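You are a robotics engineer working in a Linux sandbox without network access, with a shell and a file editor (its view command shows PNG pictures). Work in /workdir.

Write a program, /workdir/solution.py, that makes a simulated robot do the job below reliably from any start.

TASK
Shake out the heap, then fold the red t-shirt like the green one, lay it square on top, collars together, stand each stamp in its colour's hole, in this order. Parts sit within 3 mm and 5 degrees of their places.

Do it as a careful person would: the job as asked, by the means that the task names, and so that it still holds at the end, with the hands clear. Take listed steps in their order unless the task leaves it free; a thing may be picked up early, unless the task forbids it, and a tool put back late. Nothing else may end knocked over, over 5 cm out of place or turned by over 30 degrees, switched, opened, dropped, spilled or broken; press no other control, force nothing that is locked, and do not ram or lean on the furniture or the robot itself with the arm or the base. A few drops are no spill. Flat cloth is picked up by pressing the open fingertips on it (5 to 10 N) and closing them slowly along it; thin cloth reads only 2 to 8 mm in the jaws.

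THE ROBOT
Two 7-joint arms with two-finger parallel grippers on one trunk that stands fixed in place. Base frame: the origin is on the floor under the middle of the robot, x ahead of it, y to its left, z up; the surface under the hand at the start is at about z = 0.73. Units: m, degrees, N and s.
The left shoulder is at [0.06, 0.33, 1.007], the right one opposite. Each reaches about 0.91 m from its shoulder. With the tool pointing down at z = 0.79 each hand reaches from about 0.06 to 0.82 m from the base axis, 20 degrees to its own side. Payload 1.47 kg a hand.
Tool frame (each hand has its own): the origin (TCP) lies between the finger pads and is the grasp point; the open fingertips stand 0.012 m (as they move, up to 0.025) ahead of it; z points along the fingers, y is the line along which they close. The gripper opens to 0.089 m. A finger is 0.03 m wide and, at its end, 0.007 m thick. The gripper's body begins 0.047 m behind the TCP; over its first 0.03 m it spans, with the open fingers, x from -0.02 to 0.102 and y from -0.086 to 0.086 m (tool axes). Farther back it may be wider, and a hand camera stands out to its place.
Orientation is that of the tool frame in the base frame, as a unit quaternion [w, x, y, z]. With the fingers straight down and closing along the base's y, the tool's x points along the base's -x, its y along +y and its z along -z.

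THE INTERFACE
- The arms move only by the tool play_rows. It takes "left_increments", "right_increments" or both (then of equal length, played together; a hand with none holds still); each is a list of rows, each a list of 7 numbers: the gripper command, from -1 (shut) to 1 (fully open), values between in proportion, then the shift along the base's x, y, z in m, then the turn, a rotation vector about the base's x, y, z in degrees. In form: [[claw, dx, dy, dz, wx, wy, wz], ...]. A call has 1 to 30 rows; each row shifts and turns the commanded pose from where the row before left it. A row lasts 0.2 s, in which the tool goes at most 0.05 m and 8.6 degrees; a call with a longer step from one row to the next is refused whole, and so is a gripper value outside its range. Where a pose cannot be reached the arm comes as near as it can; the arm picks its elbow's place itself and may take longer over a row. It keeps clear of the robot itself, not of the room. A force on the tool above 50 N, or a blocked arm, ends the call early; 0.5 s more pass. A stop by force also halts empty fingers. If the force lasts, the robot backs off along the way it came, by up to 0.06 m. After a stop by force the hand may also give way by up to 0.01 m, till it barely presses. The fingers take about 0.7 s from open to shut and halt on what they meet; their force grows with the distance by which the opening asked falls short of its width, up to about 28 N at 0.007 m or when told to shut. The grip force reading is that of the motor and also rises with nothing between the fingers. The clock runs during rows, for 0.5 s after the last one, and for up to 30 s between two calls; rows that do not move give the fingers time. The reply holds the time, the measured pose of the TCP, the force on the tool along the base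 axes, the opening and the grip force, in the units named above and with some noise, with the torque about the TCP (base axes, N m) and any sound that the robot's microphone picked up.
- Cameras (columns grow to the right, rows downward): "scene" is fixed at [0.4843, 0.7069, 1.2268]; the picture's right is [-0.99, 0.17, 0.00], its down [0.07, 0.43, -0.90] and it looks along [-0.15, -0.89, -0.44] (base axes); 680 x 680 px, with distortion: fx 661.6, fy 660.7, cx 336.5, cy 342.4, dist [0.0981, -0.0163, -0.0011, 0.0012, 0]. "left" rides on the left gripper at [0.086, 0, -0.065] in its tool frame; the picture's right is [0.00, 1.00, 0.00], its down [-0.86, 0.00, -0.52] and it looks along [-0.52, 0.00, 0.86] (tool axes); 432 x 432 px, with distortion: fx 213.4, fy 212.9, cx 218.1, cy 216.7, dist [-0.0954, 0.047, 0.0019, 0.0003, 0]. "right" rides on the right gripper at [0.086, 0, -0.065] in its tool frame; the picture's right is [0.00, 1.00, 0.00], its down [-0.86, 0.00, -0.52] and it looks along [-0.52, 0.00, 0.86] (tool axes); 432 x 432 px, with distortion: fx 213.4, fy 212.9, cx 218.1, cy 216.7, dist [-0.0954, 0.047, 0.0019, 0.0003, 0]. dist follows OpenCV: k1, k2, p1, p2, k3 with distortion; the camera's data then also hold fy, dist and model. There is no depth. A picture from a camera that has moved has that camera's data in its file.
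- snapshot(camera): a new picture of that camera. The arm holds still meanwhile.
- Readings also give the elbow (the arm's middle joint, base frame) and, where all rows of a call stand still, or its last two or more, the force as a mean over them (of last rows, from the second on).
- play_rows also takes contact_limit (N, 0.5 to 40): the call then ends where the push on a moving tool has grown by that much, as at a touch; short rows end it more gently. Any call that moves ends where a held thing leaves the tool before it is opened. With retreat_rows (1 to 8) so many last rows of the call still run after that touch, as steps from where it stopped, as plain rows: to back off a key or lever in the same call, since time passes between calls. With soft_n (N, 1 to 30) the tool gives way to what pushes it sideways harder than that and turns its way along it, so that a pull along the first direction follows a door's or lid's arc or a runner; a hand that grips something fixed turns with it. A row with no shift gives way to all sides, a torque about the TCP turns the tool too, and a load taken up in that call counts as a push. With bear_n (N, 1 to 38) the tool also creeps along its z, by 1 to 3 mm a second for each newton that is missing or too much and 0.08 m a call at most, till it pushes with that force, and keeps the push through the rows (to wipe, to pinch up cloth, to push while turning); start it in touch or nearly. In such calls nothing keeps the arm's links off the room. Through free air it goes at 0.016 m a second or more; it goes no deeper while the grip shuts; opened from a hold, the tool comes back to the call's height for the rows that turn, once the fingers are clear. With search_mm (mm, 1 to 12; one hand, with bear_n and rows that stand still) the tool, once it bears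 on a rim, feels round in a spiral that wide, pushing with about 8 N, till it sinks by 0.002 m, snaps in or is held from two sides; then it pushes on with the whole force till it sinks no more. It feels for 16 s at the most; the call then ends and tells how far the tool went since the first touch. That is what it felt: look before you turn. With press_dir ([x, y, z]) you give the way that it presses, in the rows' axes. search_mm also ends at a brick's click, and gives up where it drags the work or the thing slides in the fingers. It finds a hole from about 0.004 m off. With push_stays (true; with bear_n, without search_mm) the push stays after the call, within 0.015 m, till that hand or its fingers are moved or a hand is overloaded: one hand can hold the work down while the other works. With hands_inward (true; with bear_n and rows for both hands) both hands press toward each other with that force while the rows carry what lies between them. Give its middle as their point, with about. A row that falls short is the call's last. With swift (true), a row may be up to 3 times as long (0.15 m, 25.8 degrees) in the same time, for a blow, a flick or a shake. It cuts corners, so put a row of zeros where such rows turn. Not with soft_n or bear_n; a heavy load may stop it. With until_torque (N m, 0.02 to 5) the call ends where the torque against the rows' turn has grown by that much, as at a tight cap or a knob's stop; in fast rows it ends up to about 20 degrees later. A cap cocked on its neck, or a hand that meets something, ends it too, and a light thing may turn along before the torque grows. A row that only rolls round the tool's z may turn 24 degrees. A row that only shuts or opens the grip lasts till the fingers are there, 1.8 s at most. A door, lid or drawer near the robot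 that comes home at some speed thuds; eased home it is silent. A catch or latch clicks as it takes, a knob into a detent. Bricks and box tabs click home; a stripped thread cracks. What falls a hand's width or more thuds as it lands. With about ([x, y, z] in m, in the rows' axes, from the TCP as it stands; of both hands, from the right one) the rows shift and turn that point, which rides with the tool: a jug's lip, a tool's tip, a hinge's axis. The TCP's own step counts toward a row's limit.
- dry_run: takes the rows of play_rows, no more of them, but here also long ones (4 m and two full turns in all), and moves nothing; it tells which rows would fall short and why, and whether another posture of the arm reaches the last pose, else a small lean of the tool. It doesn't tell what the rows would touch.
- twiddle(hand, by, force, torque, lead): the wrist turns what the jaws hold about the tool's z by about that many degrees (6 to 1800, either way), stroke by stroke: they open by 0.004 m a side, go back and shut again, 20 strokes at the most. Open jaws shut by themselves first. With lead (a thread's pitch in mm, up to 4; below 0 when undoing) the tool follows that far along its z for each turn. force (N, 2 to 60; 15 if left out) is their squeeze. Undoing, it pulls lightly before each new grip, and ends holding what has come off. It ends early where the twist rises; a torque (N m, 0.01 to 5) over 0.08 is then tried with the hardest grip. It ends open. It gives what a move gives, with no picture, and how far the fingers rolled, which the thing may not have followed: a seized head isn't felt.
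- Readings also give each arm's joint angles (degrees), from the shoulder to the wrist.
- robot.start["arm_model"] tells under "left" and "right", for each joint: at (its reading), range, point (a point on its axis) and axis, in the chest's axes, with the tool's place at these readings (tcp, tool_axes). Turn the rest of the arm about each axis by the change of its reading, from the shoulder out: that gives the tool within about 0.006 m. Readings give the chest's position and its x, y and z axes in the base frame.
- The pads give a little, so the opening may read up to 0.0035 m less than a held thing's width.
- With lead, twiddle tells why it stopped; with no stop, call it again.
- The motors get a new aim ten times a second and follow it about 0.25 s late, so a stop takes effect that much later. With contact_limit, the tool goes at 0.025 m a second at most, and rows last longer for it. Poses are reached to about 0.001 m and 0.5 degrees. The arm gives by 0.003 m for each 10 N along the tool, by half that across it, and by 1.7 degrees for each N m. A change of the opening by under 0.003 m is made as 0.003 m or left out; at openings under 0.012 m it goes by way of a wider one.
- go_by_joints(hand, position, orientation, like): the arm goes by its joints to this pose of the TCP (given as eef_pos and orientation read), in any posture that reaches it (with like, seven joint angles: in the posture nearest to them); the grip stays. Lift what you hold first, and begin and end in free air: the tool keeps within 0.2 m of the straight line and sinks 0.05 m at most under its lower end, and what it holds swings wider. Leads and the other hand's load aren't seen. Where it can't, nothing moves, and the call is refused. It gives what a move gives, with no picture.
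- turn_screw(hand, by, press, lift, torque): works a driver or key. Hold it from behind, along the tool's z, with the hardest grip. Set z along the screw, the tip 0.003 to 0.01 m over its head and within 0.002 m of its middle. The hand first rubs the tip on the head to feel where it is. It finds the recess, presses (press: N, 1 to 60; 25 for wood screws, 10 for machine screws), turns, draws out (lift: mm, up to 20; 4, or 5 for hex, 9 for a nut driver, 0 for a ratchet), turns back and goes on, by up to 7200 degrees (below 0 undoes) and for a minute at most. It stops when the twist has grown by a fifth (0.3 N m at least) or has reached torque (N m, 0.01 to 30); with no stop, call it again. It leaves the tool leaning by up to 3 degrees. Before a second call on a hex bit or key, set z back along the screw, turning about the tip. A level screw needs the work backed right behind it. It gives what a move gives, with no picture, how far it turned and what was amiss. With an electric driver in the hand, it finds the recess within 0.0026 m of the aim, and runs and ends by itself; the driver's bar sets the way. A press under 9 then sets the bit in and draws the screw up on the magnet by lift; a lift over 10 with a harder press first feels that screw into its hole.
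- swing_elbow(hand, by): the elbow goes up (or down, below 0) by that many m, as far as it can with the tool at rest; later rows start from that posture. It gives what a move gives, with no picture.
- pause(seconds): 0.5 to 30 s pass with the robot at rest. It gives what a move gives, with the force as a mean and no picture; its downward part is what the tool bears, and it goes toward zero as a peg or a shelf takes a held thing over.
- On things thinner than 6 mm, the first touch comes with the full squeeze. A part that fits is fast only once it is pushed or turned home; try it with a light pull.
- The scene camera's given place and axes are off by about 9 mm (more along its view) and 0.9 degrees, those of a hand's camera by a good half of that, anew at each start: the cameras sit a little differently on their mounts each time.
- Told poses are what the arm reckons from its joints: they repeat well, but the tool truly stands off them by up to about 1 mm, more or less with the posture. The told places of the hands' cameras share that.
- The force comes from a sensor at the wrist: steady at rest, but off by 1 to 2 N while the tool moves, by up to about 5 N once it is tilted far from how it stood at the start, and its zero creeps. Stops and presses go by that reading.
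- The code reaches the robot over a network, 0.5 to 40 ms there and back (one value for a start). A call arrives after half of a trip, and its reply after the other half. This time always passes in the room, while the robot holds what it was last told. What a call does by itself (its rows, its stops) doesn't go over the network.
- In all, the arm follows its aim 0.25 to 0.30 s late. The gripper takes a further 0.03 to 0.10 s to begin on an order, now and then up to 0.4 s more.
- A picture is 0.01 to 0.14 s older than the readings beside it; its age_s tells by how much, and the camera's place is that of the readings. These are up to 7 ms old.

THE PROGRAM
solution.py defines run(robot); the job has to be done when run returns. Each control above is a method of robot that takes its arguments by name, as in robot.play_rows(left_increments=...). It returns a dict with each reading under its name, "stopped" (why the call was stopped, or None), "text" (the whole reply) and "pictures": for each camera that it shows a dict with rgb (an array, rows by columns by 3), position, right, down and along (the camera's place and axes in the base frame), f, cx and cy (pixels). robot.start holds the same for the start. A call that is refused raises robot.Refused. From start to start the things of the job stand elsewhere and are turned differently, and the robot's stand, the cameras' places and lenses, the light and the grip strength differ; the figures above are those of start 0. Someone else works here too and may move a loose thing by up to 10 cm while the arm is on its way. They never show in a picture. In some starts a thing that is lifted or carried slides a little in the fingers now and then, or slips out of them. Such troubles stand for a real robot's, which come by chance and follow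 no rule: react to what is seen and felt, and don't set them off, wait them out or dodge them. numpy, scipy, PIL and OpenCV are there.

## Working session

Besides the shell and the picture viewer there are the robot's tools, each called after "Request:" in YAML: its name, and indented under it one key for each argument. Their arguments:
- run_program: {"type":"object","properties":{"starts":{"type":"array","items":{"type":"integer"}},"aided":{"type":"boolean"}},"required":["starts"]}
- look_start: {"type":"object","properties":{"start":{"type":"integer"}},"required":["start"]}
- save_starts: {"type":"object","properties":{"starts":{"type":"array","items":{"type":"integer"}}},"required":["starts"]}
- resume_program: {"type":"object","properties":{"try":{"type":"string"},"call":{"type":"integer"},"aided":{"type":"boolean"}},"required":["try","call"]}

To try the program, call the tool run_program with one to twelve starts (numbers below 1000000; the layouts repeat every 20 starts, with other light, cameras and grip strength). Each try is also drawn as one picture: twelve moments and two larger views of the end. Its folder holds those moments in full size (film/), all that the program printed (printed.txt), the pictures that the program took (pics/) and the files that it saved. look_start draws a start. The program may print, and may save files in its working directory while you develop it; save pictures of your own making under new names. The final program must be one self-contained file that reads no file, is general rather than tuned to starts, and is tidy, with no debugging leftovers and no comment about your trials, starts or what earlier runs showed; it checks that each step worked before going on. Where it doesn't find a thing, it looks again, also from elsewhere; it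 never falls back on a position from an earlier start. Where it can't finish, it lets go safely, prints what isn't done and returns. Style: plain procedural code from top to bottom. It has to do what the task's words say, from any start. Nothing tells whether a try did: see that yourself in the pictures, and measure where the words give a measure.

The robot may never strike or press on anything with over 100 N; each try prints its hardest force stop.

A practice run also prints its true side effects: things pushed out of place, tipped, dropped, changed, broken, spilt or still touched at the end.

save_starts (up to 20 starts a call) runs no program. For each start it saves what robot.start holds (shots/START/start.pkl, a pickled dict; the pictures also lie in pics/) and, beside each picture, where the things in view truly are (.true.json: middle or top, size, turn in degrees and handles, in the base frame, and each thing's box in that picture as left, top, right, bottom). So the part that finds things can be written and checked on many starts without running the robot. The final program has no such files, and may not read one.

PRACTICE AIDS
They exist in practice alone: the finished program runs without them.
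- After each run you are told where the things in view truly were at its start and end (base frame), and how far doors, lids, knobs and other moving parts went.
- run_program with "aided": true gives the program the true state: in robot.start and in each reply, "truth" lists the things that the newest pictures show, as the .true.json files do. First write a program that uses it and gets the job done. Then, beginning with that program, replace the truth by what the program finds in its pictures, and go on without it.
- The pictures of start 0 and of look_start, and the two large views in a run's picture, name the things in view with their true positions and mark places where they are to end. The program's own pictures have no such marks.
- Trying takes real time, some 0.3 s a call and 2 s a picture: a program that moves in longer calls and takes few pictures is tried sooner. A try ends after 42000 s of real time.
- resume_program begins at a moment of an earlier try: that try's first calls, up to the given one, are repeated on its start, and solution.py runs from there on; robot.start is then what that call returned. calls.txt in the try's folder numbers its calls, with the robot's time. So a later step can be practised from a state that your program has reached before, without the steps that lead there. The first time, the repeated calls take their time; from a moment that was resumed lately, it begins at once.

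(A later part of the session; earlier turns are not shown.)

```bash
cd /workdir && ls && ls src dev tmp | head -150 && wc -l src/* && cat src/a_head.py src/b_motion.py
```

```text
__pycache__
dev
pics
runs
shots
solution.py
src
start0
tmp
dev:
base.py
build.sh
cfake.py
crep.py
e1.py
e2.py
e3.py
e4.py
events.py
fake.py
film.py
ids.py
kfake.py
kin.py
m_full.py
m_stamps.py
off.py
sheet.py
show.py
srep.py
steps.sh
vis.py
wrap.py

src:
a_head.py
b_motion.py
c_see.py
d_shirt.py
e_cloth.py
f_stamps.py
g_main.py

tmp:
a.png
a1.png
a45.png
c1.py
c10.py
c11.py
c12.py
c13.py
c14.py
c15.py
c16.py
c17.py
c18.py
c19.py
c2.py
c20.py
c21.py
c22.py
c23.py
c24.py
c25.py
c26.py
c27.py
c3.py
c4.py
c5.py
c6.py
c7.py
c8.py
c9.py
f1.png
f2.png
f3.png
f4.png
f5.png
g1.py
j1.py
j2.py
log.txt
m_left.png
m_right.png
m_scene.png
ms.py
o1
o1.txt
o2
o2.txt
old012.pkl
s1.py
s10.py
s11.py
s12.py
s13.py
s14.py
s15.py
s2.py
s3.py
s4.py
s5.py
s6.py
s7.py
s8.py
s9.py
src012
src013
src014
src015
states011.pkl
states012.pkl
states013.pkl
states014.pkl
t1.py
t2.py
t3.py
t4.py
t5.py
t6.py
t7.py
t8.py
t9.py
   57 src/a_head.py
  267 src/b_motion.py
  206 src/c_see.py
  159 src/d_shirt.py
  447 src/e_cloth.py
  231 src/f_stamps.py
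   37 src/g_main.py
 1404 total
"""Shake out a t-shirt, fold it, lay it on the folded one and stand the stamps in their holes.

A hand's state is (x, y, z, yaw, lean x, lean y, opening): the hand's camera looks toward
`yaw`, the fingers close across that direction and point `lean` degrees off straight down.
"""
import time
from itertools import zip_longest

import cv2
import numpy as np
from scipy.ndimage import map_coordinates
from scipy.optimize import least_squares, linear_sum_assignment
from scipy.spatial.distance import cdist
from scipy.spatial.transform import Rotation

HANDS = ('left', 'right')
DOWN = np.diag([-1.0, 1.0, -1.0])
TABLE = 0.73
WIDE = 0.0888
HOME = {'left': (0.44, 0.40, 1.10), 'right': (0.52, -0.27, 1.12)}
CAMERA = np.array([0.086, 0, -0.065])

STRIP_Z = TABLE + 0.024
RING_RADIUS = 0.020
RING_PITCH = 0.0462
STAMP_RADIUS = 0.011
STAMP_HEIGHT = 0.056

# Shares of red, green and blue under white light: the six colours, the tray's card and the table.
COLOURS = ('red', 'orange', 'yellow', 'green', 'blue', 'purple')
TINTS = np.array([(0.572, 0.209, 0.219), (0.551, 0.302, 0.147), (0.475, 0.401, 0.124), (0.270, 0.417, 0.313),
                  (0.261, 0.303, 0.436), (0.333, 0.233, 0.434), (0.447, 0.345, 0.208)])
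WOOD = np.array([0.383, 0.338, 0.279])

state = {}


def unit(v):
    return np.asarray(v, float) / max(np.linalg.norm(v), 1e-9)


def length(v):
    return np.linalg.norm(v, axis=-1)


def angle(v):
    return float(np.degrees(np.arctan2(v[1], v[0])))


def heading(degrees):
    return np.stack([np.cos(np.radians(degrees)), np.sin(np.radians(degrees))], -1)


def wrap(degrees):
    return (degrees + 180) % 360 - 180


# ---------------------------------------------------------------- moving

def at(xy=None, z=None, yaw=None, lean=None, width=None):
    """A hand's state; what is left out stays as it was."""
    s = np.full(7, np.nan)
    for place, value in ((slice(0, 2), xy), (2, z), (3, yaw), (slice(4, 6), lean), (6, width)):
        if value is not None:
            s[place] = value
    return s


def filled(first, *changes):
    """The states that follow from a first one by a series of changes."""
    states = [first]
    for change in changes:
        states.append(np.where(np.isnan(change), states[-1], change))
    return np.array(states)


def frame(s):
    lean = Rotation.from_rotvec(s[..., [5, 4, 4]] * [1, -1, 0], degrees=True)
    return (lean * Rotation.from_rotvec(s[..., 3:4] * [0, 0, 1], degrees=True)).as_matrix() @ DOWN


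def reading(hand, name):
    return np.array(state['reply'][hand + '_' + name], float)


def tool_axes(hand):
    return Rotation.from_quat(np.roll(reading(hand, 'orientation'), -1)).as_matrix()


def measured(hand, near):
    """The state that the hand reads, with the opening and the nearest yaw of `near`."""
    axes = tool_axes(hand)
    lean = unit(axes[:2, 2]) * np.degrees(np.arccos(np.clip(-axes[2, 2], -1, 1)))
    level = Rotation.from_rotvec([-lean[1], lean[0], 0], degrees=True).apply(axes[:, 0])
    return np.array([*reading(hand, 'eef_pos'), near[3] + wrap(angle(-level) - near[3]), *lean, near[6]])


def call(name, **arguments):
    state['reply'] = getattr(state['robot'], name)(**arguments)
    return state['reply']


def go(*legs, **options):
    """Moves along straight legs, each {hand: state}; tells whether the end was reached.

    A leg may also give its least number of `rows`, or the longest `step` of a row.
    """
    hands = [h for h in HANDS if any(h in leg for leg in legs)]
    track = {h: [state['aim'][h]] for h in hands}
    for leg in legs:
        ends = {h: filled(track[h][-1], leg.get(h, at())) for h in hands}
        step = leg.get('step', 0.048)
        need = max(max(length((b - a)[:3]) / step, length((b - a)[3:6]) / (160 * max(step, 0.048))) for a, b in ends.values())
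        rows = max(leg.get('rows', 1), int(np.ceil(need)))
        for h, (a, b) in ends.items():
            track[h] += list(np.linspace(a, b, rows + 1)[1:])
    for first in range(0, len(track[hands[0]]) - 1, 30):
        part = {h: np.array(track[h][first:first + 31]) for h in hands}
        rows = {}
        for h, s in part.items():
            turns = Rotation.from_matrix(frame(s[1:]) @ frame(s[:-1]).transpose(0, 2, 1)).as_rotvec(degrees=True)
            rows[h + '_increments'] = np.c_[np.clip(2 * s[1:, 6] / WIDE - 1, -1, 1), np.diff(s[:, :3], axis=0), turns].tolist()
        reply = call('play_rows', **rows, **options)
        short = bool(reply['stopped']) or 'out of reach' in reply['text']
        for h, s in part.items():
            nearest = s[np.argmin(length(s[:, :3] - reading(h, 'eef_pos')))]
            state['aim'][h] = measured(h, nearest) if short else s[-1]
        if short:
            return False
    return True


def shoulder(hand):
    return np.array(state['model'][hand]['point'][0]) + state['chest']


def reach_lean(hand, xy, z):
    """The least lean, away from the shoulder or toward it, at which the arm reaches a place with ease."""
    away = np.asarray(xy) - shoulder(hand)[:2]
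    leans = np.arange(-30.0, 65.0)
    cos, sin = heading(leans).T
    out = length(away) - 0.076 * cos - 0.247 * sin
    wrist = np.hypot(out, z - shoulder(hand)[2] + 0.247 * cos - 0.076 * sin)
    return unit(away) * leans[np.argmin(np.maximum(wrist - 0.61, 0) + np.maximum(0.16 - out, 0) + 1e-5 * np.abs(leans))]


# ---------------------------------------------------------------- choosing postures

TOOL_BALLS = np.array([[0, 0, -0.25], [0, 0, -0.17], [0, 0, -0.10], [0, 0.045, -0.06], [0, -0.045, -0.06], [0.088, 0, -0.078],
                       [-0.036, 0, -0.085], [0, 0, 0]])
BALL_RADII = np.array([0.08, 0.065, 0.06, 0.08, 0.06, 0.05, 0.05, 0.045, 0.045, 0.042, 0.03, 0.03, 0.03, 0.028, 0.025])
ELBOW_TO_WALL = 0.14
ARM_TO_ARM = 0.01
SWIVELS = (0, 14, -14, 28, -28, 42, -42, 58, -58)
SWING = np.array([0.06, 0.15, 0.3, 0.5, 0.7, 0.85, 0.94, 1.0])
CLEAR_Z = TABLE + 0.14


def arm_pose(hand, joints):
    """For many sets of joint angles: the TCP, the tool's axes and each joint's point and axis."""
    model = state['model'][hand]
    axes, origin = np.tile(np.eye(3), (len(joints), 1, 1)), np.tile(state['chest'], (len(joints), 1))
    points, directions = [], []
    for point, axis, change in zip(np.array(model['point']), np.array(model['axis']), (joints - model['at']).T):
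        points.append(axes @ point + origin)
        directions.append(axes @ axis)
        axes = axes @ Rotation.from_rotvec(np.outer(change, axis), degrees=True).as_matrix()
        origin = points[-1] - axes @ point
    return axes @ model['tcp'] + origin, axes @ np.array(model['tool_axes']).T, np.stack(points, 1), np.stack(directions, 1)


def step_toward(hand, joints, states):
    """One least-norm step of the joints toward the states, as the robot's own solver takes it."""
    tcp, axes, points, directions = arm_pose(hand, joints)
    jacobian = np.concatenate([np.cross(directions, tcp[:, None] - points), directions], 2)
    error = np.c_[states[:, :3] - tcp, Rotation.from_matrix(frame(states) @ axes.transpose(0, 2, 1)).as_rotvec()]
    push = np.linalg.solve(jacobian.transpose(0, 2, 1) @ jacobian + 1e-4 * np.eye(6), error[..., None])
    return joints + np.clip(np.degrees(jacobian @ push)[..., 0], -30, 30)


def postures(hand, states, swivels):
    """The joint angles that reach the states with the elbow swung aside by so many degrees."""
    signs = np.array([1, 1, 1] if hand == 'right' else [-1, 1, -1])
    bearings = np.array([angle(s[:2] - shoulder(hand)[:2]) for s in states])
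    joints = np.tile([0.0, 10, 0, 105, 0, 85, 0], (len(states), 1))
    joints[:, 0], joints[:, 6] = signs[0] * bearings, signs[0] * wrap(bearings + 180 - states[:, 3])
    for _ in range(6):
        joints = step_toward(hand, joints * [1, 1, 0, 1, 1, 1, 1], states)
    line = arm_pose(hand, joints)[2][:, 5] - shoulder(hand)
    swing = Rotation.from_rotvec(line * (swivels / length(line))[:, None], degrees=True)
    upper = (swing * Rotation.from_euler('ZYZ', signs * joints[:, :3], degrees=True)).as_euler('ZYZ', degrees=True)
    upper = signs * wrap(np.where(np.abs(wrap(upper[:, :1] - bearings[:, None])) > 90, upper * (1, -1, 1) + (180, 0, 180), upper))
    for rounds in range(9):
        joints = step_toward(hand, np.c_[upper, joints[:, 3:]] if rounds < 5 else joints, states)
    return wrap(joints)


def arm_balls(hand, joints):
    """Balls that cover the arm, and the room (m) left to the wall, the table, the robot's own parts and the arm's limits."""
    tcp, axes, points, directions = arm_pose(hand, joints)
    top, elbow, wrist = points[:, 1], points[:, 3], points[:, 5]
    links = np.stack([(top + elbow) / 2, elbow, elbow - 0.06 * directions[:, 3], (2 * elbow + wrist) / 3, (elbow + 2 * wrist) / 3,
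                      wrist - 0.045 * directions[:, 5], wrist + 0.045 * directions[:, 5]], 1)
    balls = np.concatenate([links, tcp[:, None] + TOOL_BALLS @ axes.transpose(0, 2, 1)], 1)
    low, high = np.array(state['model'][hand]['range']).T
    return balls, np.min([(balls[..., 1] - BALL_RADII).min(1) - state['wall'],
                          (balls[..., 2] - BALL_RADII)[:, :-1].min(1) - TABLE,
                          (length(balls[..., :2]) - BALL_RADII).min(1),
                          (length(balls[:, 9:, :2] - shoulder(hand)[:2]) - BALL_RADII[9:]).min(1) - 0.06,
                          0.003 * (np.minimum(joints - low, high - joints).min(1) - 5),
                          0.643 - length(wrist - top)], 0)


def rehearse_swing(hand, start, end):
    """The balls along the joints' straight ways between postures, and the least room on each way."""
    start, end = np.broadcast_arrays(start, end)
    balls, room = arm_balls(hand, (start + (end - start) * SWING[:, None, None]).reshape(-1, 7))
    balls, room = balls.reshape(len(SWING), len(start), -1, 3), room.reshape(len(SWING), -1)
    first, tips = arm_pose(hand, start)[0], balls[:, :, -1]
    astray = length(tips - first - (tips[-1] - first) * SWING[:, None, None])
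    height = (balls[..., 2] - BALL_RADII).min(2) - TABLE - STAMP_HEIGHT
    sinking = np.minimum(first[:, 2], tips[-1, :, 2]) - tips[..., 2]
    return list(balls), np.min([room + 0.01 * (1 - SWING[:, None]), 0.2 - astray, height, 0.045 - sinking], (0, 1))


def home(hand):
    """The state and the posture in which a hand waits."""
    s = at(HOME[hand][:2], HOME[hand][2], 180, (0, 0), WIDE)
    return s, postures(hand, s[None], np.zeros(1))[0]


def clear_of_work(hand, s):
    """The state near `s` from which a hand can swing home."""
    return np.r_[s[0], np.clip(s[1], HOME[hand][1] - 0.68, HOME[hand][1] + 0.68), max(s[2], CLEAR_Z), s[3:]]


def rehearse(hand, ways):
    """Tries each way with the arm's model, from several postures, with the swings to it and home again.

    Gives for each trial: the way's number, the first posture, the balls along it and the least room.
    """
    number = np.repeat(np.arange(len(ways)), len(SWIVELS))
    states = np.array([[*way, clear_of_work(hand, way[-1])] for way in ways])[number]
    first = joints = postures(hand, states[:, 0], np.tile(SWIVELS, len(ways)))
    coming, room = rehearse_swing(hand, reading(hand, 'joint angles'), first)
    track = []
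    for a, b in zip(states.transpose(1, 0, 2), states.transpose(1, 0, 2)[1:]):
        steps = int(max(length((b - a)[:, :3]).max() / 0.1, length((b - a)[:, 3:6]).max() / 24)) + 1
        for quarter in np.array_split(np.linspace(a, b, 4 * steps + 1)[1:], 4):
            for between in quarter:
                before, joints = joints, step_toward(hand, joints, between)
                singular = np.hypot(np.sin(np.radians(joints[:, 1])), np.cos(np.radians(joints[:, 2])))
                room = np.min([room, 0.005 * (20 - np.abs(joints - before).max(1)), 0.15 * (singular - 0.2)], 0)
            balls, free = arm_balls(hand, joints)
            room = np.min([room, free, 0.5 * (balls[:, 1, 1] - state['wall'] - ELBOW_TO_WALL)], 0)
            track.append(balls)
    leaving, free = rehearse_swing(hand, joints, home(hand)[1])
    # The left arm comes first and leaves last.
    if hand == 'left':
        track = coming + coming[-1:] * len(SWING) + track + track[-1:] * len(SWING) + leaving
    else:
        track = coming[:1] * len(SWING) + coming + track + leaving + leaving[-1:] * len(SWING)
    return number, first, np.stack(track, 1), np.minimum(room, free)


def best_plan(ways, costs=None):
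    """Of each hand's possible ways (rows of states, all equally long) the roomiest set.

    Gives its room and {hand: (way, first posture)}; a hand without ways keeps still.
    """
    trials = {}
    for h in HANDS:
        if h in ways:
            number, first, balls, room = rehearse(h, ways[h])
            worth = np.minimum(room, 0.04) + 0.05 * room - 2e-5 * np.abs(first - reading(h, 'joint angles'))[:, :3].max(1)
            worth -= (np.asarray(costs[h])[number] if costs else 0) + (room < 0)
            ranks = np.argsort(np.argsort(-worth.reshape(-1, len(SWIVELS)), 1), 1).ravel()
            keep = np.argsort(0.01 * ranks - worth)[:70 if len(ways) == 2 else 300]
            trials[h] = number[keep], first[keep], balls[keep], room[keep], worth[keep]
        else:
            trials[h] = None, None, arm_balls(h, reading(h, 'joint angles')[None])[0][None], np.ones(1), np.zeros(1)
    left, right = trials['left'], trials['right']
    gaps = np.inf
    for a, b in zip_longest(left[2].swapaxes(0, 1), right[2].swapaxes(0, 1), fillvalue=min(left[2], right[2], key=np.size)[:, 0]):
        gaps = np.minimum(gaps, cdist(a.reshape(-1, 3), b.reshape(-1, 3)))
    gaps = gaps.reshape(len(left[2]), len(BALL_RADII), len(right[2]), -1) - BALL_RADII - BALL_RADII[:, None, None]
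    apart = gaps.min((1, 3)) - ARM_TO_ARM
    worth = left[4][:, None] + right[4] + np.minimum(apart, 0.04) + 0.05 * apart - (apart < 0)
    picks = dict(zip(HANDS, np.unravel_index(np.argmax(worth), worth.shape)))
    room = min(apart[picks['left'], picks['right']], *(trials[h][3][picks[h]] for h in HANDS))
    state['worth'] = worth.max()
    return room, {h: (np.array(ways[h][trials[h][0][picks[h]]]), trials[h][1][picks[h]]) for h in ways}


def swing(hand, s, joints):
    """Takes an arm by its joints to a state; tells whether it got there in the posture asked."""
    try:
        reply = call('go_by_joints', hand=hand, position=s[:3].tolist(), like=joints.tolist(),
                     orientation=np.roll(Rotation.from_matrix(frame(s)).as_quat(), 1).tolist())
    except state['robot'].Refused:
        return False
    s = np.r_[s[:6], state['aim'][hand][6]]
    state['aim'][hand] = measured(hand, s) if reply['stopped'] else s
    return not reply['stopped'] and length(reading(hand, 'elbow') - arm_pose(hand, joints[None])[2][0, 3]) < 0.03


def begin_plan(plan):
    """Sets the fingers and swings the arms to the first states of their ways."""
    openings = {h: at(width=way[0, 6]) for h, (way, _) in plan.items() if abs(way[0, 6] - state['aim'][h][6]) > 0.003}
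    if openings:
        go(openings)
    return all(swing(h, plan[h][0][0], plan[h][1]) for h in HANDS if h in plan)


def go_home(*hands):
    """Lifts the hands clear of the table and swings the arms home, the right one first."""
    clear = {h: clear_of_work(h, state['aim'][h]) for h in hands}
    if any(length(s - state['aim'][h]) > 0.005 for h, s in clear.items()):
        go({h: at(z=s[2]) for h, s in clear.items()}, clear)
    for hand in sorted(hands, reverse=True):
        for z in (TABLE + 0.22, TABLE + 0.3, HOME[hand][2]):
            if swing(hand, *home(hand)):
                break
            go({hand: at(z=z)})
```

```bash
cd /workdir && cat src/e_cloth.py
```

```text
# ---------------------------------------------------------------- handling cloth
#
# A hold is (place, closing direction, route). A route's rows are (x, y, height, turn): where the
# fingertips go after the pinch, how high over the table, and how far the hand has turned by then.

BITE = 0.036
PILE_TILTS = (-14, -7, 0, 7, 14, 24)
P = dict(attempts=14, rounds=5, limit=27000, hard=33000, narrow=0.014)


def fingertips_at(xy, height, yaw, lean, width):
    cos, sin = heading(length(lean))
    return at(xy - 0.024 * sin * unit(lean), TABLE + height + 0.024 * cos + 0.012 * sin, yaw, lean, width)


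def cloth_way(hand, hold, yaw, tilt, bed):
    """The states of one hand: high over the cloth, coming down on it, shut on it, and along its route."""
    place, _, route = hold
    ahead = heading(yaw)
    lean = np.clip(1.3 * reach_lean(hand, place, TABLE + 0.08) @ ahead - tilt, -35, 35)
    corner = 0.010 * np.clip(lean / 14, -1, 1)
    states = [fingertips_at(place + corner * ahead, height, yaw, lean * ahead, width)
              for height, width in ((0.13, BITE), (0.09, BITE), (bed + 0.024, BITE), (bed, BITE), (bed + 0.012, 0))]
    for *xy, height, turn in route:
        ahead = heading(yaw + turn)
        states.append(fingertips_at(xy + corner * ahead, height, yaw + turn, reach_lean(hand, xy, TABLE + height + 0.024) - tilt * ahead, 0))
    return np.array(states)


def cloth_plan(options, bed=0.001, slack=45, tilts=(0,)):
    """Of several options, each {hand: hold}, the plan that suits the arms best; or None.

    The fingers close up to `slack` degrees off the hold's direction, or farther off where nothing else works.
    """
    plans = []
    for holds in options:
        ways, costs = {h: [] for h in holds}, {h: [] for h in holds}
        for h, hold in holds.items():
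            for off in np.linspace(-slack, slack, 5):
                for yaw in (hold[1] + off - 90, hold[1] + off + 90):
                    for tilt in tilts:
                        ways[h].append(cloth_way(h, hold, yaw, tilt, bed))
                        costs[h].append(3e-4 * abs(off) + 4e-4 * length(ways[h][-1][2, 4:6]))
        room, plan = best_plan(ways, costs)
        note('option', room, state['worth'], {h: (w[3], j.round()) for h, (w, j) in plan.items()})
        if room > 0:
            plans.append((state['worth'], plan, holds))
    if not plans and slack < 40:
        return cloth_plan(options, bed, slack + 18, tilts)
    return max(plans, key=lambda entry: entry[0], default=(0, None, None))[1:]


def legs(plan, part, shifts=None):
    """The legs of `go` for a slice of a plan's states."""
    ways = {h: way[part] + (shifts[h] if shifts else 0) for h, (way, _) in plan.items()}
    return [dict(zip(ways, states)) for states in zip(*ways.values())]


def holding(hand):
    return state['aim'][hand][6] < 0.001 < reading(hand, 'width')


def pinch(shirt, plan, holds):
    """Pinches the cloth as planned, if it still lies as it was seen; tells whether all hands hold it."""
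    if not begin_plan(plan) or not go(*legs(plan, slice(1, 2)), {'rows': 2}):
        return False
    for hand, (place, _, _) in holds.items():
        places = place + grid((-0.03, -0.03), (0.031, 0.031), 0.005)
        to_cloth, to_print = (length(places[..., None, :] - shirt[part]).min(-1, initial=1) for part in ('cloth', 'print'))
        differ = np.mean((shows(snapshot(hand), places, TABLE + 0.004, 'red') != (to_cloth < CELL)) & (to_print > 0.015))
        note('differ', hand, differ)
        if differ > 0.3:
            return False
    near, low, raised = legs(plan, slice(2, 5))
    unloaded = {h: reading(h, 'force')[2] for h in plan}
    if not go(near, dict(low, rows=2)):
        return False
    for _ in range(int((min(s[2] for s in low.values()) - TABLE - 0.02) / 0.0015)):
        light = [h for h in plan if reading(h, 'force')[2] < unloaded[h] + 2]
        if light:
            go({h: at(z=state['aim'][h][2] - 0.0015) for h in light})
    shut = {h: at(z=state['aim'][h][2] + 0.002, width=0) for h in plan}
    return go(dict(shut, rows=2), {'rows': 2}, raised) and all(holding(h) for h in plan)


def let_go(onward):
    """Opens the hands, strokes the pinched edge over in each one's direction and leaves."""
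    sweeps = {h: at(state['aim'][h][:2] + 0.025 * unit(way)) for h, way in onward.items()}
    go({h: at(width=0.028) for h in onward}, {'rows': 2}, sweeps)
    go_home(*onward)


def give_up_hold():
    """After a failed move: lays down on the free part of the table whatever is still held."""
    held = [h for h in HANDS if holding(h)][:1]
    others = [h for h in HANDS if h not in held]
    go({h: at(width=0.04) for h in others}, {'rows': 2})
    go_home(*others)
    for hand in held:
        if state['aim'][hand][2] > TABLE + 0.2 or state['aim'][hand][1] < strip_middle()[1] + 0.04:
            free = state['shirt place'] = work_pose()[:2] - 0.08
            for xy, z in ((state['aim'][hand][:2], 1.25), (free, 1.25), (free, TABLE + 0.08)):
                go({hand: at(xy, z, None, reach_lean(hand, xy, z))})
        go({hand: at(width=0.04)}, {'rows': 2})
        go_home(hand)


def across_hands():
    return angle(state['aim']['left'][:2] - state['aim']['right'][:2])


def shake(hands):
    direction = heading(across_hands() - 90 if len(hands) == 2 else 50)
    strokes = [dict({h: at(state['aim'][h][:2] + side * direction) for h in hands}, step=0.14) for side in (0.05, -0.05, 0.05, -0.05, 0)]
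    return go(*strokes, {'rows': 10 if len(hands) == 2 else 1}, swift=True)


def handle(shirt, options, goal, hang=0, stretch=0.0, **planning):
    """Pinches the shirt and takes it along the best of the options' routes, which leave it near `goal`.

    With `hang`, so many rows of the route come after the shirt is stretched and shaken.
    Tells whether that went well; gives None where the arms can follow none of the routes.
    """
    plan, holds = cloth_plan(options, **planning)
    if plan is None:
        return None
    done = pinch(shirt, plan, holds)
    if done:
        state['shirt place'] = goal
    done = done and go(*legs(plan, slice(5, -hang or None)))
    if done and stretch:
        go(dict({h: at(state['aim'][h][:2] + side * stretch * heading(across_hands())) for h, side in zip(HANDS, (1, -1))}, step=0.005), contact_limit=2.5)
        note('stretched', length(state['aim']['left'][:2] - state['aim']['right'][:2]))
    if done and hang:
        shifts = {h: np.r_[(state['aim'][h] - way[-hang - 1])[:2], np.zeros(5)] for h, (way, _) in plan.items()}
        done = all(holding(h) for h in plan) and shake(plan) and go(*legs(plan, slice(-hang, None), shifts))
    if not done or not all(holding(h) for h in plan):
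        give_up_hold()
        return False
    let_go({h: route[-1][:2] - route[-2][:2] for h, (_, _, route) in holds.items()})
    return True


# ---------------------------------------------------------------- spreading the shirt

def inward(shirt, tip):
    """The direction in which the cloth lies from a place on its rim."""
    return unit(shirt['cloth'][length(shirt['cloth'] - tip) < 0.035].mean(0) - tip)


def edge_hold(shirt, tip, route, depth=0.013):
    """A hold on the rim, whose route is given for the rim's place."""
    way_in = inward(shirt, tip)
    route = np.array(route, float)
    route[:, :2] += depth * heading(angle(way_in) + route[:, 3])
    return tip + depth * way_in, angle(way_in), route


def farthest(shirt, place):
    return shirt['rim'][np.argmax(length(shirt['rim'] - place))]


def nearest(shirt, place):
    return shirt['rim'][np.argmin(length(shirt['rim'] - place))]


def rope_end():
    return np.array([0.46, work_pose()[1] + 0.32])


def shake_into_rope(shirt, tips):
    """Shakes the shirt by one of some places on its rim and lays it down as a long rope."""
    start, end = rope_end() - (0.04, 0.53), rope_end()
    holds = [edge_hold(shirt, tip, [(*(2 * tip + start) / 3, 0.2, 0), (*start, 0.52, 0), (*(end - (0, 0.05)), 0.05, 0), (*end, 0.02, 0)]) for tip in tips]
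    return handle(shirt, [{'left': hold} for hold in holds], end - (0, 0.21), hang=2, bed=0.003, slack=60)


def hang_and_lay(shirt, pairs, hanging, stretch, ends, aside=0.0, flip=None):
    """Lifts the shirt by a pair of places (left, right), stretches and shakes it, and draws it out on the table.

    `hanging` is how far it hangs down, `ends` are where along the work area's first axis the hands may
    come down, and `flip` asks to turn the shirt over, or not to.
    """
    options, drop = [], hanging + 0.025
    for left, right in pairs:
        middle, half, line = (left + right) / 2, length(left - right) / 2, angle(left - right)
        trailing = local((*middle, line), shirt['cloth'].mean(0))[0]
        for last, skew in ends:
            work = work_pose() + (0, 0, skew)
            turn = wrap(work[2] - line)
            if abs(turn) > 130 or flip not in (None, trailing * last > 0):
                continue
            first = last - np.sign(last) * (hanging + 0.04)
            high, start, low, end = placed(work, np.c_[(0.5 * first, first, last - 0.07 * np.sign(last), last), [aside] * 4])
            stations = [(middle + (high - middle) * share, 0.06 + (drop - 0.06) * share, turn * share) for share in np.linspace(0, 1, 5)]
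            stations += [(start, drop - 0.02, turn), (low, 0.05, turn), (end, 0.010, turn)]
            routes = [[(*(centre + side * half * heading(line + by)), height, by) for centre, height, by in stations] for side in (1, -1)]
            options.append({h: edge_hold(shirt, tip, route) for h, tip, route in zip(HANDS, (left, right), routes)})
    return handle(shirt, options, work_pose()[:2], hang=3, stretch=stretch, bed=0.002)


def over_tray(shirt):
    return np.sum(np.abs(local(tray_pose(), shirt['cloth'])).max(1) < 0.15) > 150


def take_off_tray(shirt):
    """Lifts the shirt off the tray by its middle and lays it on the free part of the table."""
    place, free = shirt['cloth'][np.argmin(length(shirt['cloth'] - shirt['cloth'].mean(0)))], work_pose()[:2] - (0.06, 0.08)
    route = np.array([(*place, 0.2, 0), (*place, 0.42, 0), (*(free - (0, 0.08)), 0.42, 0), (*free, 0.05, 0)])
    return handle(shirt, [{hand: (place, 0, route)} for hand in HANDS], free, bed=0.029, slack=72)


def apex_and_end(shirt):
    """For a shirt that was laid by two far corners: the corner that trailed, and the nearer of the two."""
    rim = shirt['rim']
    ends = [rim[np.argmax(local(work_pose(), rim) @ (0.5, side))] for side in (1, -1)]
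    apex = rim[np.argmin(rim @ heading(angle(ends[0] - ends[1]) - 90))]
    return apex, min(ends, key=lambda end: abs(length(end - apex) - 0.3))


def both_ways(a, b):
    return [(a, b), (b, a)]


def spreading_steps(shirt, history):
    """The steps that may spread the shirt further, the most promising first."""
    if over_tray(shirt):
        return [('tray', 0)]
    steps = []
    if shirt['collar'] is not None and shirt['area'] > 0.115:
        steps += [('side', side) for side in sorted(shirt['hems'], key=lambda side: 0.002 * side - min(shirt['sleeves'][side], 0.21))]
    if shirt['area'] > 0.11 or history[-1] == 'diagonal':
        steps += [('hem', 0)] * (len(shirt['hems']) == 2) + [('shoulders', 0)] * (shirt['collar'] is not None)
    steps = [(step, side) for step, side in steps if (history[-4:] != [step] * 4 if step == 'side' else step not in history[-2:])]
    if history[-1] == 'diagonal' and shirt['area'] > 0.045:
        steps.append(('corner', 0))
    if history[-2:] == ['rope'] * 2:
        steps.append(('diagonal', 0))
    if history[-1] == 'rope':
        steps.append(('rope', 1))
    return steps + [('rope', 0)]


def spreading_step(shirt, step, side):
    """Takes one step; tells whether it went well, or gives None where the arms can't take it."""
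    if step == 'tray':
        return take_off_tray(shirt)
    if step == 'side':
        pair = nearest(shirt, shirt['hems'][side]), nearest(shirt, placed(shirt['collar'], SLEEVE * (side, 1)))
        return hang_and_lay(shirt, [pair], 0.41, 0.012, [(0.18, 0), (-0.175, -8)], flip=len(shirt['print']) > 300)
    if step == 'hem':
        return hang_and_lay(shirt, both_ways(*(nearest(shirt, hem) for hem in shirt['hems'].values())), 0.43, 0.025, [(-0.175, 0)])
    if step == 'shoulders':
        pair = [nearest(shirt, placed(shirt['collar'], SHOULDER * (side, 1))) for side in (1, -1)]
        return hang_and_lay(shirt, both_ways(*pair), 0.40, 0.012, [(0.22, 0)])
    if step == 'corner':
        return hang_and_lay(shirt, both_ways(*apex_and_end(shirt)), 0.44, 0.04, [(0.24, 0)])
    if step == 'diagonal':
        tip = farthest(shirt, rope_end())
        return hang_and_lay(shirt, [(farthest(shirt, tip), tip)], 0.31, 0.04, [(0.135, 0)], aside=0.04)
    tip = farthest(shirt, rope_end() if side else shirt['cloth'].mean(0))
    return shake_into_rope(shirt, [tip] if side else [tip, farthest(shirt, tip)])


def lies_spread(shirt, patience):
    """Tells whether the shirt lies flat and face down in the work area, with its collar toward the tray."""
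    work, pose = work_pose(), shirt['pose']
    in_place = abs(wrap(pose[2] - work[2] + 183)) < 14 and length(placed(pose, CHEST) - work[:2]) < 0.08
    flat = shirt['misfit'] < 0.007 + 0.001 * patience and min(shirt['sleeves'].values()) > 0.175 - 0.01 * patience
    return in_place and flat and len(shirt['print']) < 300


def spread_shirt():
    """Shakes the shirt out till it lies spread; gives it as it lies then, or None."""
    history = ['']
    for attempt in range(P['attempts']):
        shirt = see_shirt()
        if shirt is None or time.time() > state['began'] + P['hard']:
            return None
        survey(shirt)
        note('SHIRT', attempt, history[-1], 'area', shirt['area'], 'print', len(shirt['print']), shirt['pose'], 'misfit', shirt['misfit'], 'hems', list(shirt['hems']), 'collar', shirt['collar'] is not None, 'sleeves', *shirt['sleeves'].values())
        if history[-1] and lies_spread(shirt, history.count('side')):
            return shirt
        for step, side in spreading_steps(shirt, history):
            done = spreading_step(shirt, step, side)
            note('STEP', step, done, side)
            if done is not None:
                history.append(step if done else step + ' failed')
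                break
    return None


# ---------------------------------------------------------------- folding

def fold_side(shirt, pose, side, crease):
    """Folds one side, with its sleeve, over onto the back, so far from the middle line."""
    holds = []
    for point, way_in, line in ((HEM + (0, 0.017), (-1, 0), crease + 0.013), (CUFF, (-1, -0.1), crease + 0.008)):
        expected = placed(pose, point * (side, 1))
        tip = nearest(shirt, expected)
        way_in = unit(placed(pose, np.multiply(way_in, (side, 1))) - pose[:2]) if length(tip - expected) < 0.02 else inward(shirt, tip)
        place = tip + 0.011 * way_in
        across, up = local(pose, place) * (side, 1)
        radius = across - line
        route = [(*placed(pose, (side * (line + (radius - 0.012) * cos), up)), 0.016 + 0.8 * (radius - 0.02) * sin, 0)
                 for cos, sin in heading(np.array([40, 75, 110, 145, 180]))]
        holds.append((place, angle(way_in), np.array(route)))
    return handle(shirt, [dict(zip(HANDS, holds))], placed(pose, CHEST), slack=30)


def end_of(shirt, toward, inset):
    """The pose of the middle of one end of the narrow shirt, two places to hold as seen from there, and the shirt's length."""
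    box, size = box_of(shirt, toward)
    sides = edges(shirt, box, [size[1] / 2 - 0.036])[:, 0]
    end = np.r_[placed(box, ((sides[0] - sides[1]) / 2, size[1] / 2)), box[2]]
    rim, half = local(end, shirt['rim']), max(sides.mean() - 0.014, 0.064)
    depth = np.mean([rim[np.abs(rim[:, 0] - across) < 0.004, 1].max(initial=-0.03) for across in (half, -half)])
    return end, np.array([(half, depth - inset), (-half, depth - inset)]), size[1]


def end_holds(end, places, stations):
    """The holds that take two places (left, right) on an end, as seen from that end, along some stations.

    A station is (x, y, height, turn) for the middle of that end.
    """
    return {hand: (placed(end, place), end[2], np.array([(*placed((x, y, end[2] + turn), place), height, turn) for x, y, height, turn in stations]))
            for hand, place in zip(HANDS, places)}


def fold_in_half(shirt, toward):
    """Draws the narrow shirt within reach by its shoulders and lays them over onto its hem."""
    end, places, span = end_of(shirt, toward, 0.015)
    draw = max(min(placed(end, (0, -span))[1] - 0.26, end[1] - strip_middle()[1] + 0.04) / 0.94, -0.035)
    stations = [(*placed(end, (0, up)), height, 0) for up, height in
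                ((draw / 2, 0.07), (draw, 0.12), (draw - 0.086, 0.168), (draw - 0.196, 0.162), (draw - 0.281, 0.10), (draw - 0.331, 0.028))]
    note('HALF', end, places.ravel(), span, draw)
    return handle(shirt, [end_holds(end, pair, stations) for pair in both_ways(*places)], placed(end, (0, draw - 0.275)), slack=16, tilts=PILE_TILTS)


def carry_to_pile(shirt, toward, green):
    """Lifts the folded shirt by its fold and lays it on the green one, its collar first."""
    end, places, _ = end_of(shirt, toward, 0.011)
    pile, half = green['pose'], green['size'][1] / 2
    turn = wrap(pile[2] + 180 - end[2])
    free = np.array([max(placed(pile, (0, half - 0.01))[0], 0.4), max(end[1], strip_middle()[1] + 0.12)])
    stations = [(*(end[:2] + (free - end[:2]) * share), height, turn * by)
                for share, by, height in ((0.1, 0, 0.10), (0.4, 0.3, 0.21), (0.7, 0.65, 0.28), (1, 1, 0.30))]
    stations += [(*placed(pile, (across, half + ahead)), height, turn) for across, ahead, height in
                 ((-0.045, 0.015, 0.30), (-0.015, 0.015, 0.295), (0, 0.015, 0.285), (0, 0.015, 0.265), (0, 0.015, 0.24), (0, 0.015, 0.24),
                  (0, -0.045, 0.195), (0, -0.155, 0.10), (0, 0.006 - 2 * half, 0.045))]
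    return handle(shirt, [end_holds(end, places, stations)], pile[:2], bed=0.004, slack=16, tilts=PILE_TILTS)


def make_fold(shirt, fold, *arguments):
    """Makes a fold, anew where the pinch missed; gives the shirt as it lies then, or None."""
    for _ in range(3):
        before = len(shirt['cloth'])
        done = fold(shirt, *arguments)
        note('STEP', fold.__name__.replace('fold_side', 'fold').replace('fold_in_half', 'half'), done)
        shirt = None if done is None else see_shirt()
        if shirt is None or len(shirt['cloth']) < 0.9 * before:
            return shirt
    return None


def fold_sides(shirt, width):
    """Folds both sides onto the back; gives the narrow shirt if it came out straight and so wide, or None."""
    pose, ups = shirt['pose'], np.linspace(0.02, 0.38, 7)
    shirt = make_fold(shirt, fold_side, pose, 1, width / 2)
    if shirt is None:
        return None
    (hem, hem_misfit), (collar, collar_misfit) = fit_part(shirt, pose, CORNER * (-1, 1)), fit_part(shirt, pose, COLLAR[1:])
    foot = placed(hem, HEM * (-1, 1)) + HEM[0] * heading(pose[2] - 90)
    pose = np.r_[foot, angle(placed(collar, THROAT) - foot)]
    off = edges(shirt, pose, ups)[0] - width / 2
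    note('FOLDED', 1, pose, hem_misfit, collar_misfit, off)
    if max(hem_misfit, collar_misfit) > 0.007 or np.abs(off).max() > 0.022:
        return None
    shirt = make_fold(shirt, fold_side, pose, -1, width / 2 - 0.005 - np.clip(np.median(off), -0.007, 0.007))
    if shirt is None:
        return None
    off = edges(shirt, pose, ups).sum(0) - width
    note('FOLDED', 2, box_of(shirt, pose[2]), off, len(shirt['print']))
    return shirt if np.abs(off).max() < 0.028 and abs(box_of(shirt, pose[2])[1][1] - NECK[1]) < 0.025 else None


def lies_folded(shirt, toward, green):
    """Tells whether the shirt lies on the table in about the green one's size, with its print up."""
    size = box_of(shirt, toward)[1]
    note('FOLDED', 3, box_of(shirt, toward), len(shirt['print']))
    return np.abs(size - green['size']).max() < 0.03 and len(shirt['print']) > 0.45 * len(green['print']) and not over_tray(shirt)


def untidiness(red, green, pile):
    """How far the red shirt is from lying neatly on the green one, which lies at `pile`; up to 1 is neat."""
    rim = local(pile, red['rim'])
    beyond = np.r_[rim.max(0), -rim.min(0)] - np.tile(green['size'], 2) / 2
    collar = rim[rim[:, 1] > rim[:, 1].max() - 0.012, 0]
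    prints = local(pile, red['print'].mean(0)) - local(green['pose'], green['print'].mean(0))
    faults = [np.abs(beyond).max() / 0.017,
              np.abs(red['size'] - green['size'] - 0.005).max() / 0.018,
              abs(wrap(red['pose'][2] - pile[2])) / 4,
              (1 - len(red['cloth']) * CELL ** 2 / red['size'].prod()) / 0.14,
              abs(collar.min() + collar.max()) / 0.036,
              length(prints) / 0.025,
              (1 - len(red['print']) / len(green['print'])) / 0.4]
    note('LAID', np.round(faults, 2), beyond, red['size'], prints)
    return max(faults)


def lay_on_pile(shirt, toward):
    """Lays the folded shirt on the green one; gives how untidily it lies there, or None if it doesn't."""
    for _ in range(3):
        green = shirt and find_tray() and see_pile('green')
        if not green or not lies_folded(shirt, toward, green):
            return None
        tray = tray_pose()
        note('PILE', green['pose'], green['size'])
        done = carry_to_pile(shirt, toward, green)
        note('STEP', 'pile', done)
        if done is None:
            return None
        if done:
            red = find_tray() and see_pile('red')
            pile = np.r_[placed(tray_pose(), local(tray, green['pose'][:2])), green['pose'][2] + tray_pose()[2] - tray[2]]
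            return red and untidiness(red, green, pile)
        shirt = see_shirt()
    return None


def fold_shirt():
    """Spreads and folds the shirt and lays it on the green one, anew till it lies there neatly.

    Gives how untidily it lies there in the end, or None if it doesn't.
    """
    for patience in range(P['rounds']):
        note('ROUND', patience)
        spread = spread_shirt()
        green = spread and find_tray() and see_pile('green')
        narrow = green and fold_sides(spread, green['size'][0] - P['narrow'])
        folded = narrow and make_fold(narrow, fold_in_half, spread['pose'][2])
        fault = folded and lay_on_pile(folded, spread['pose'][2])
        if fault and fault < 1 + 0.1 * patience or time.time() > state['began'] + P['limit']:
            break
    return fault
```

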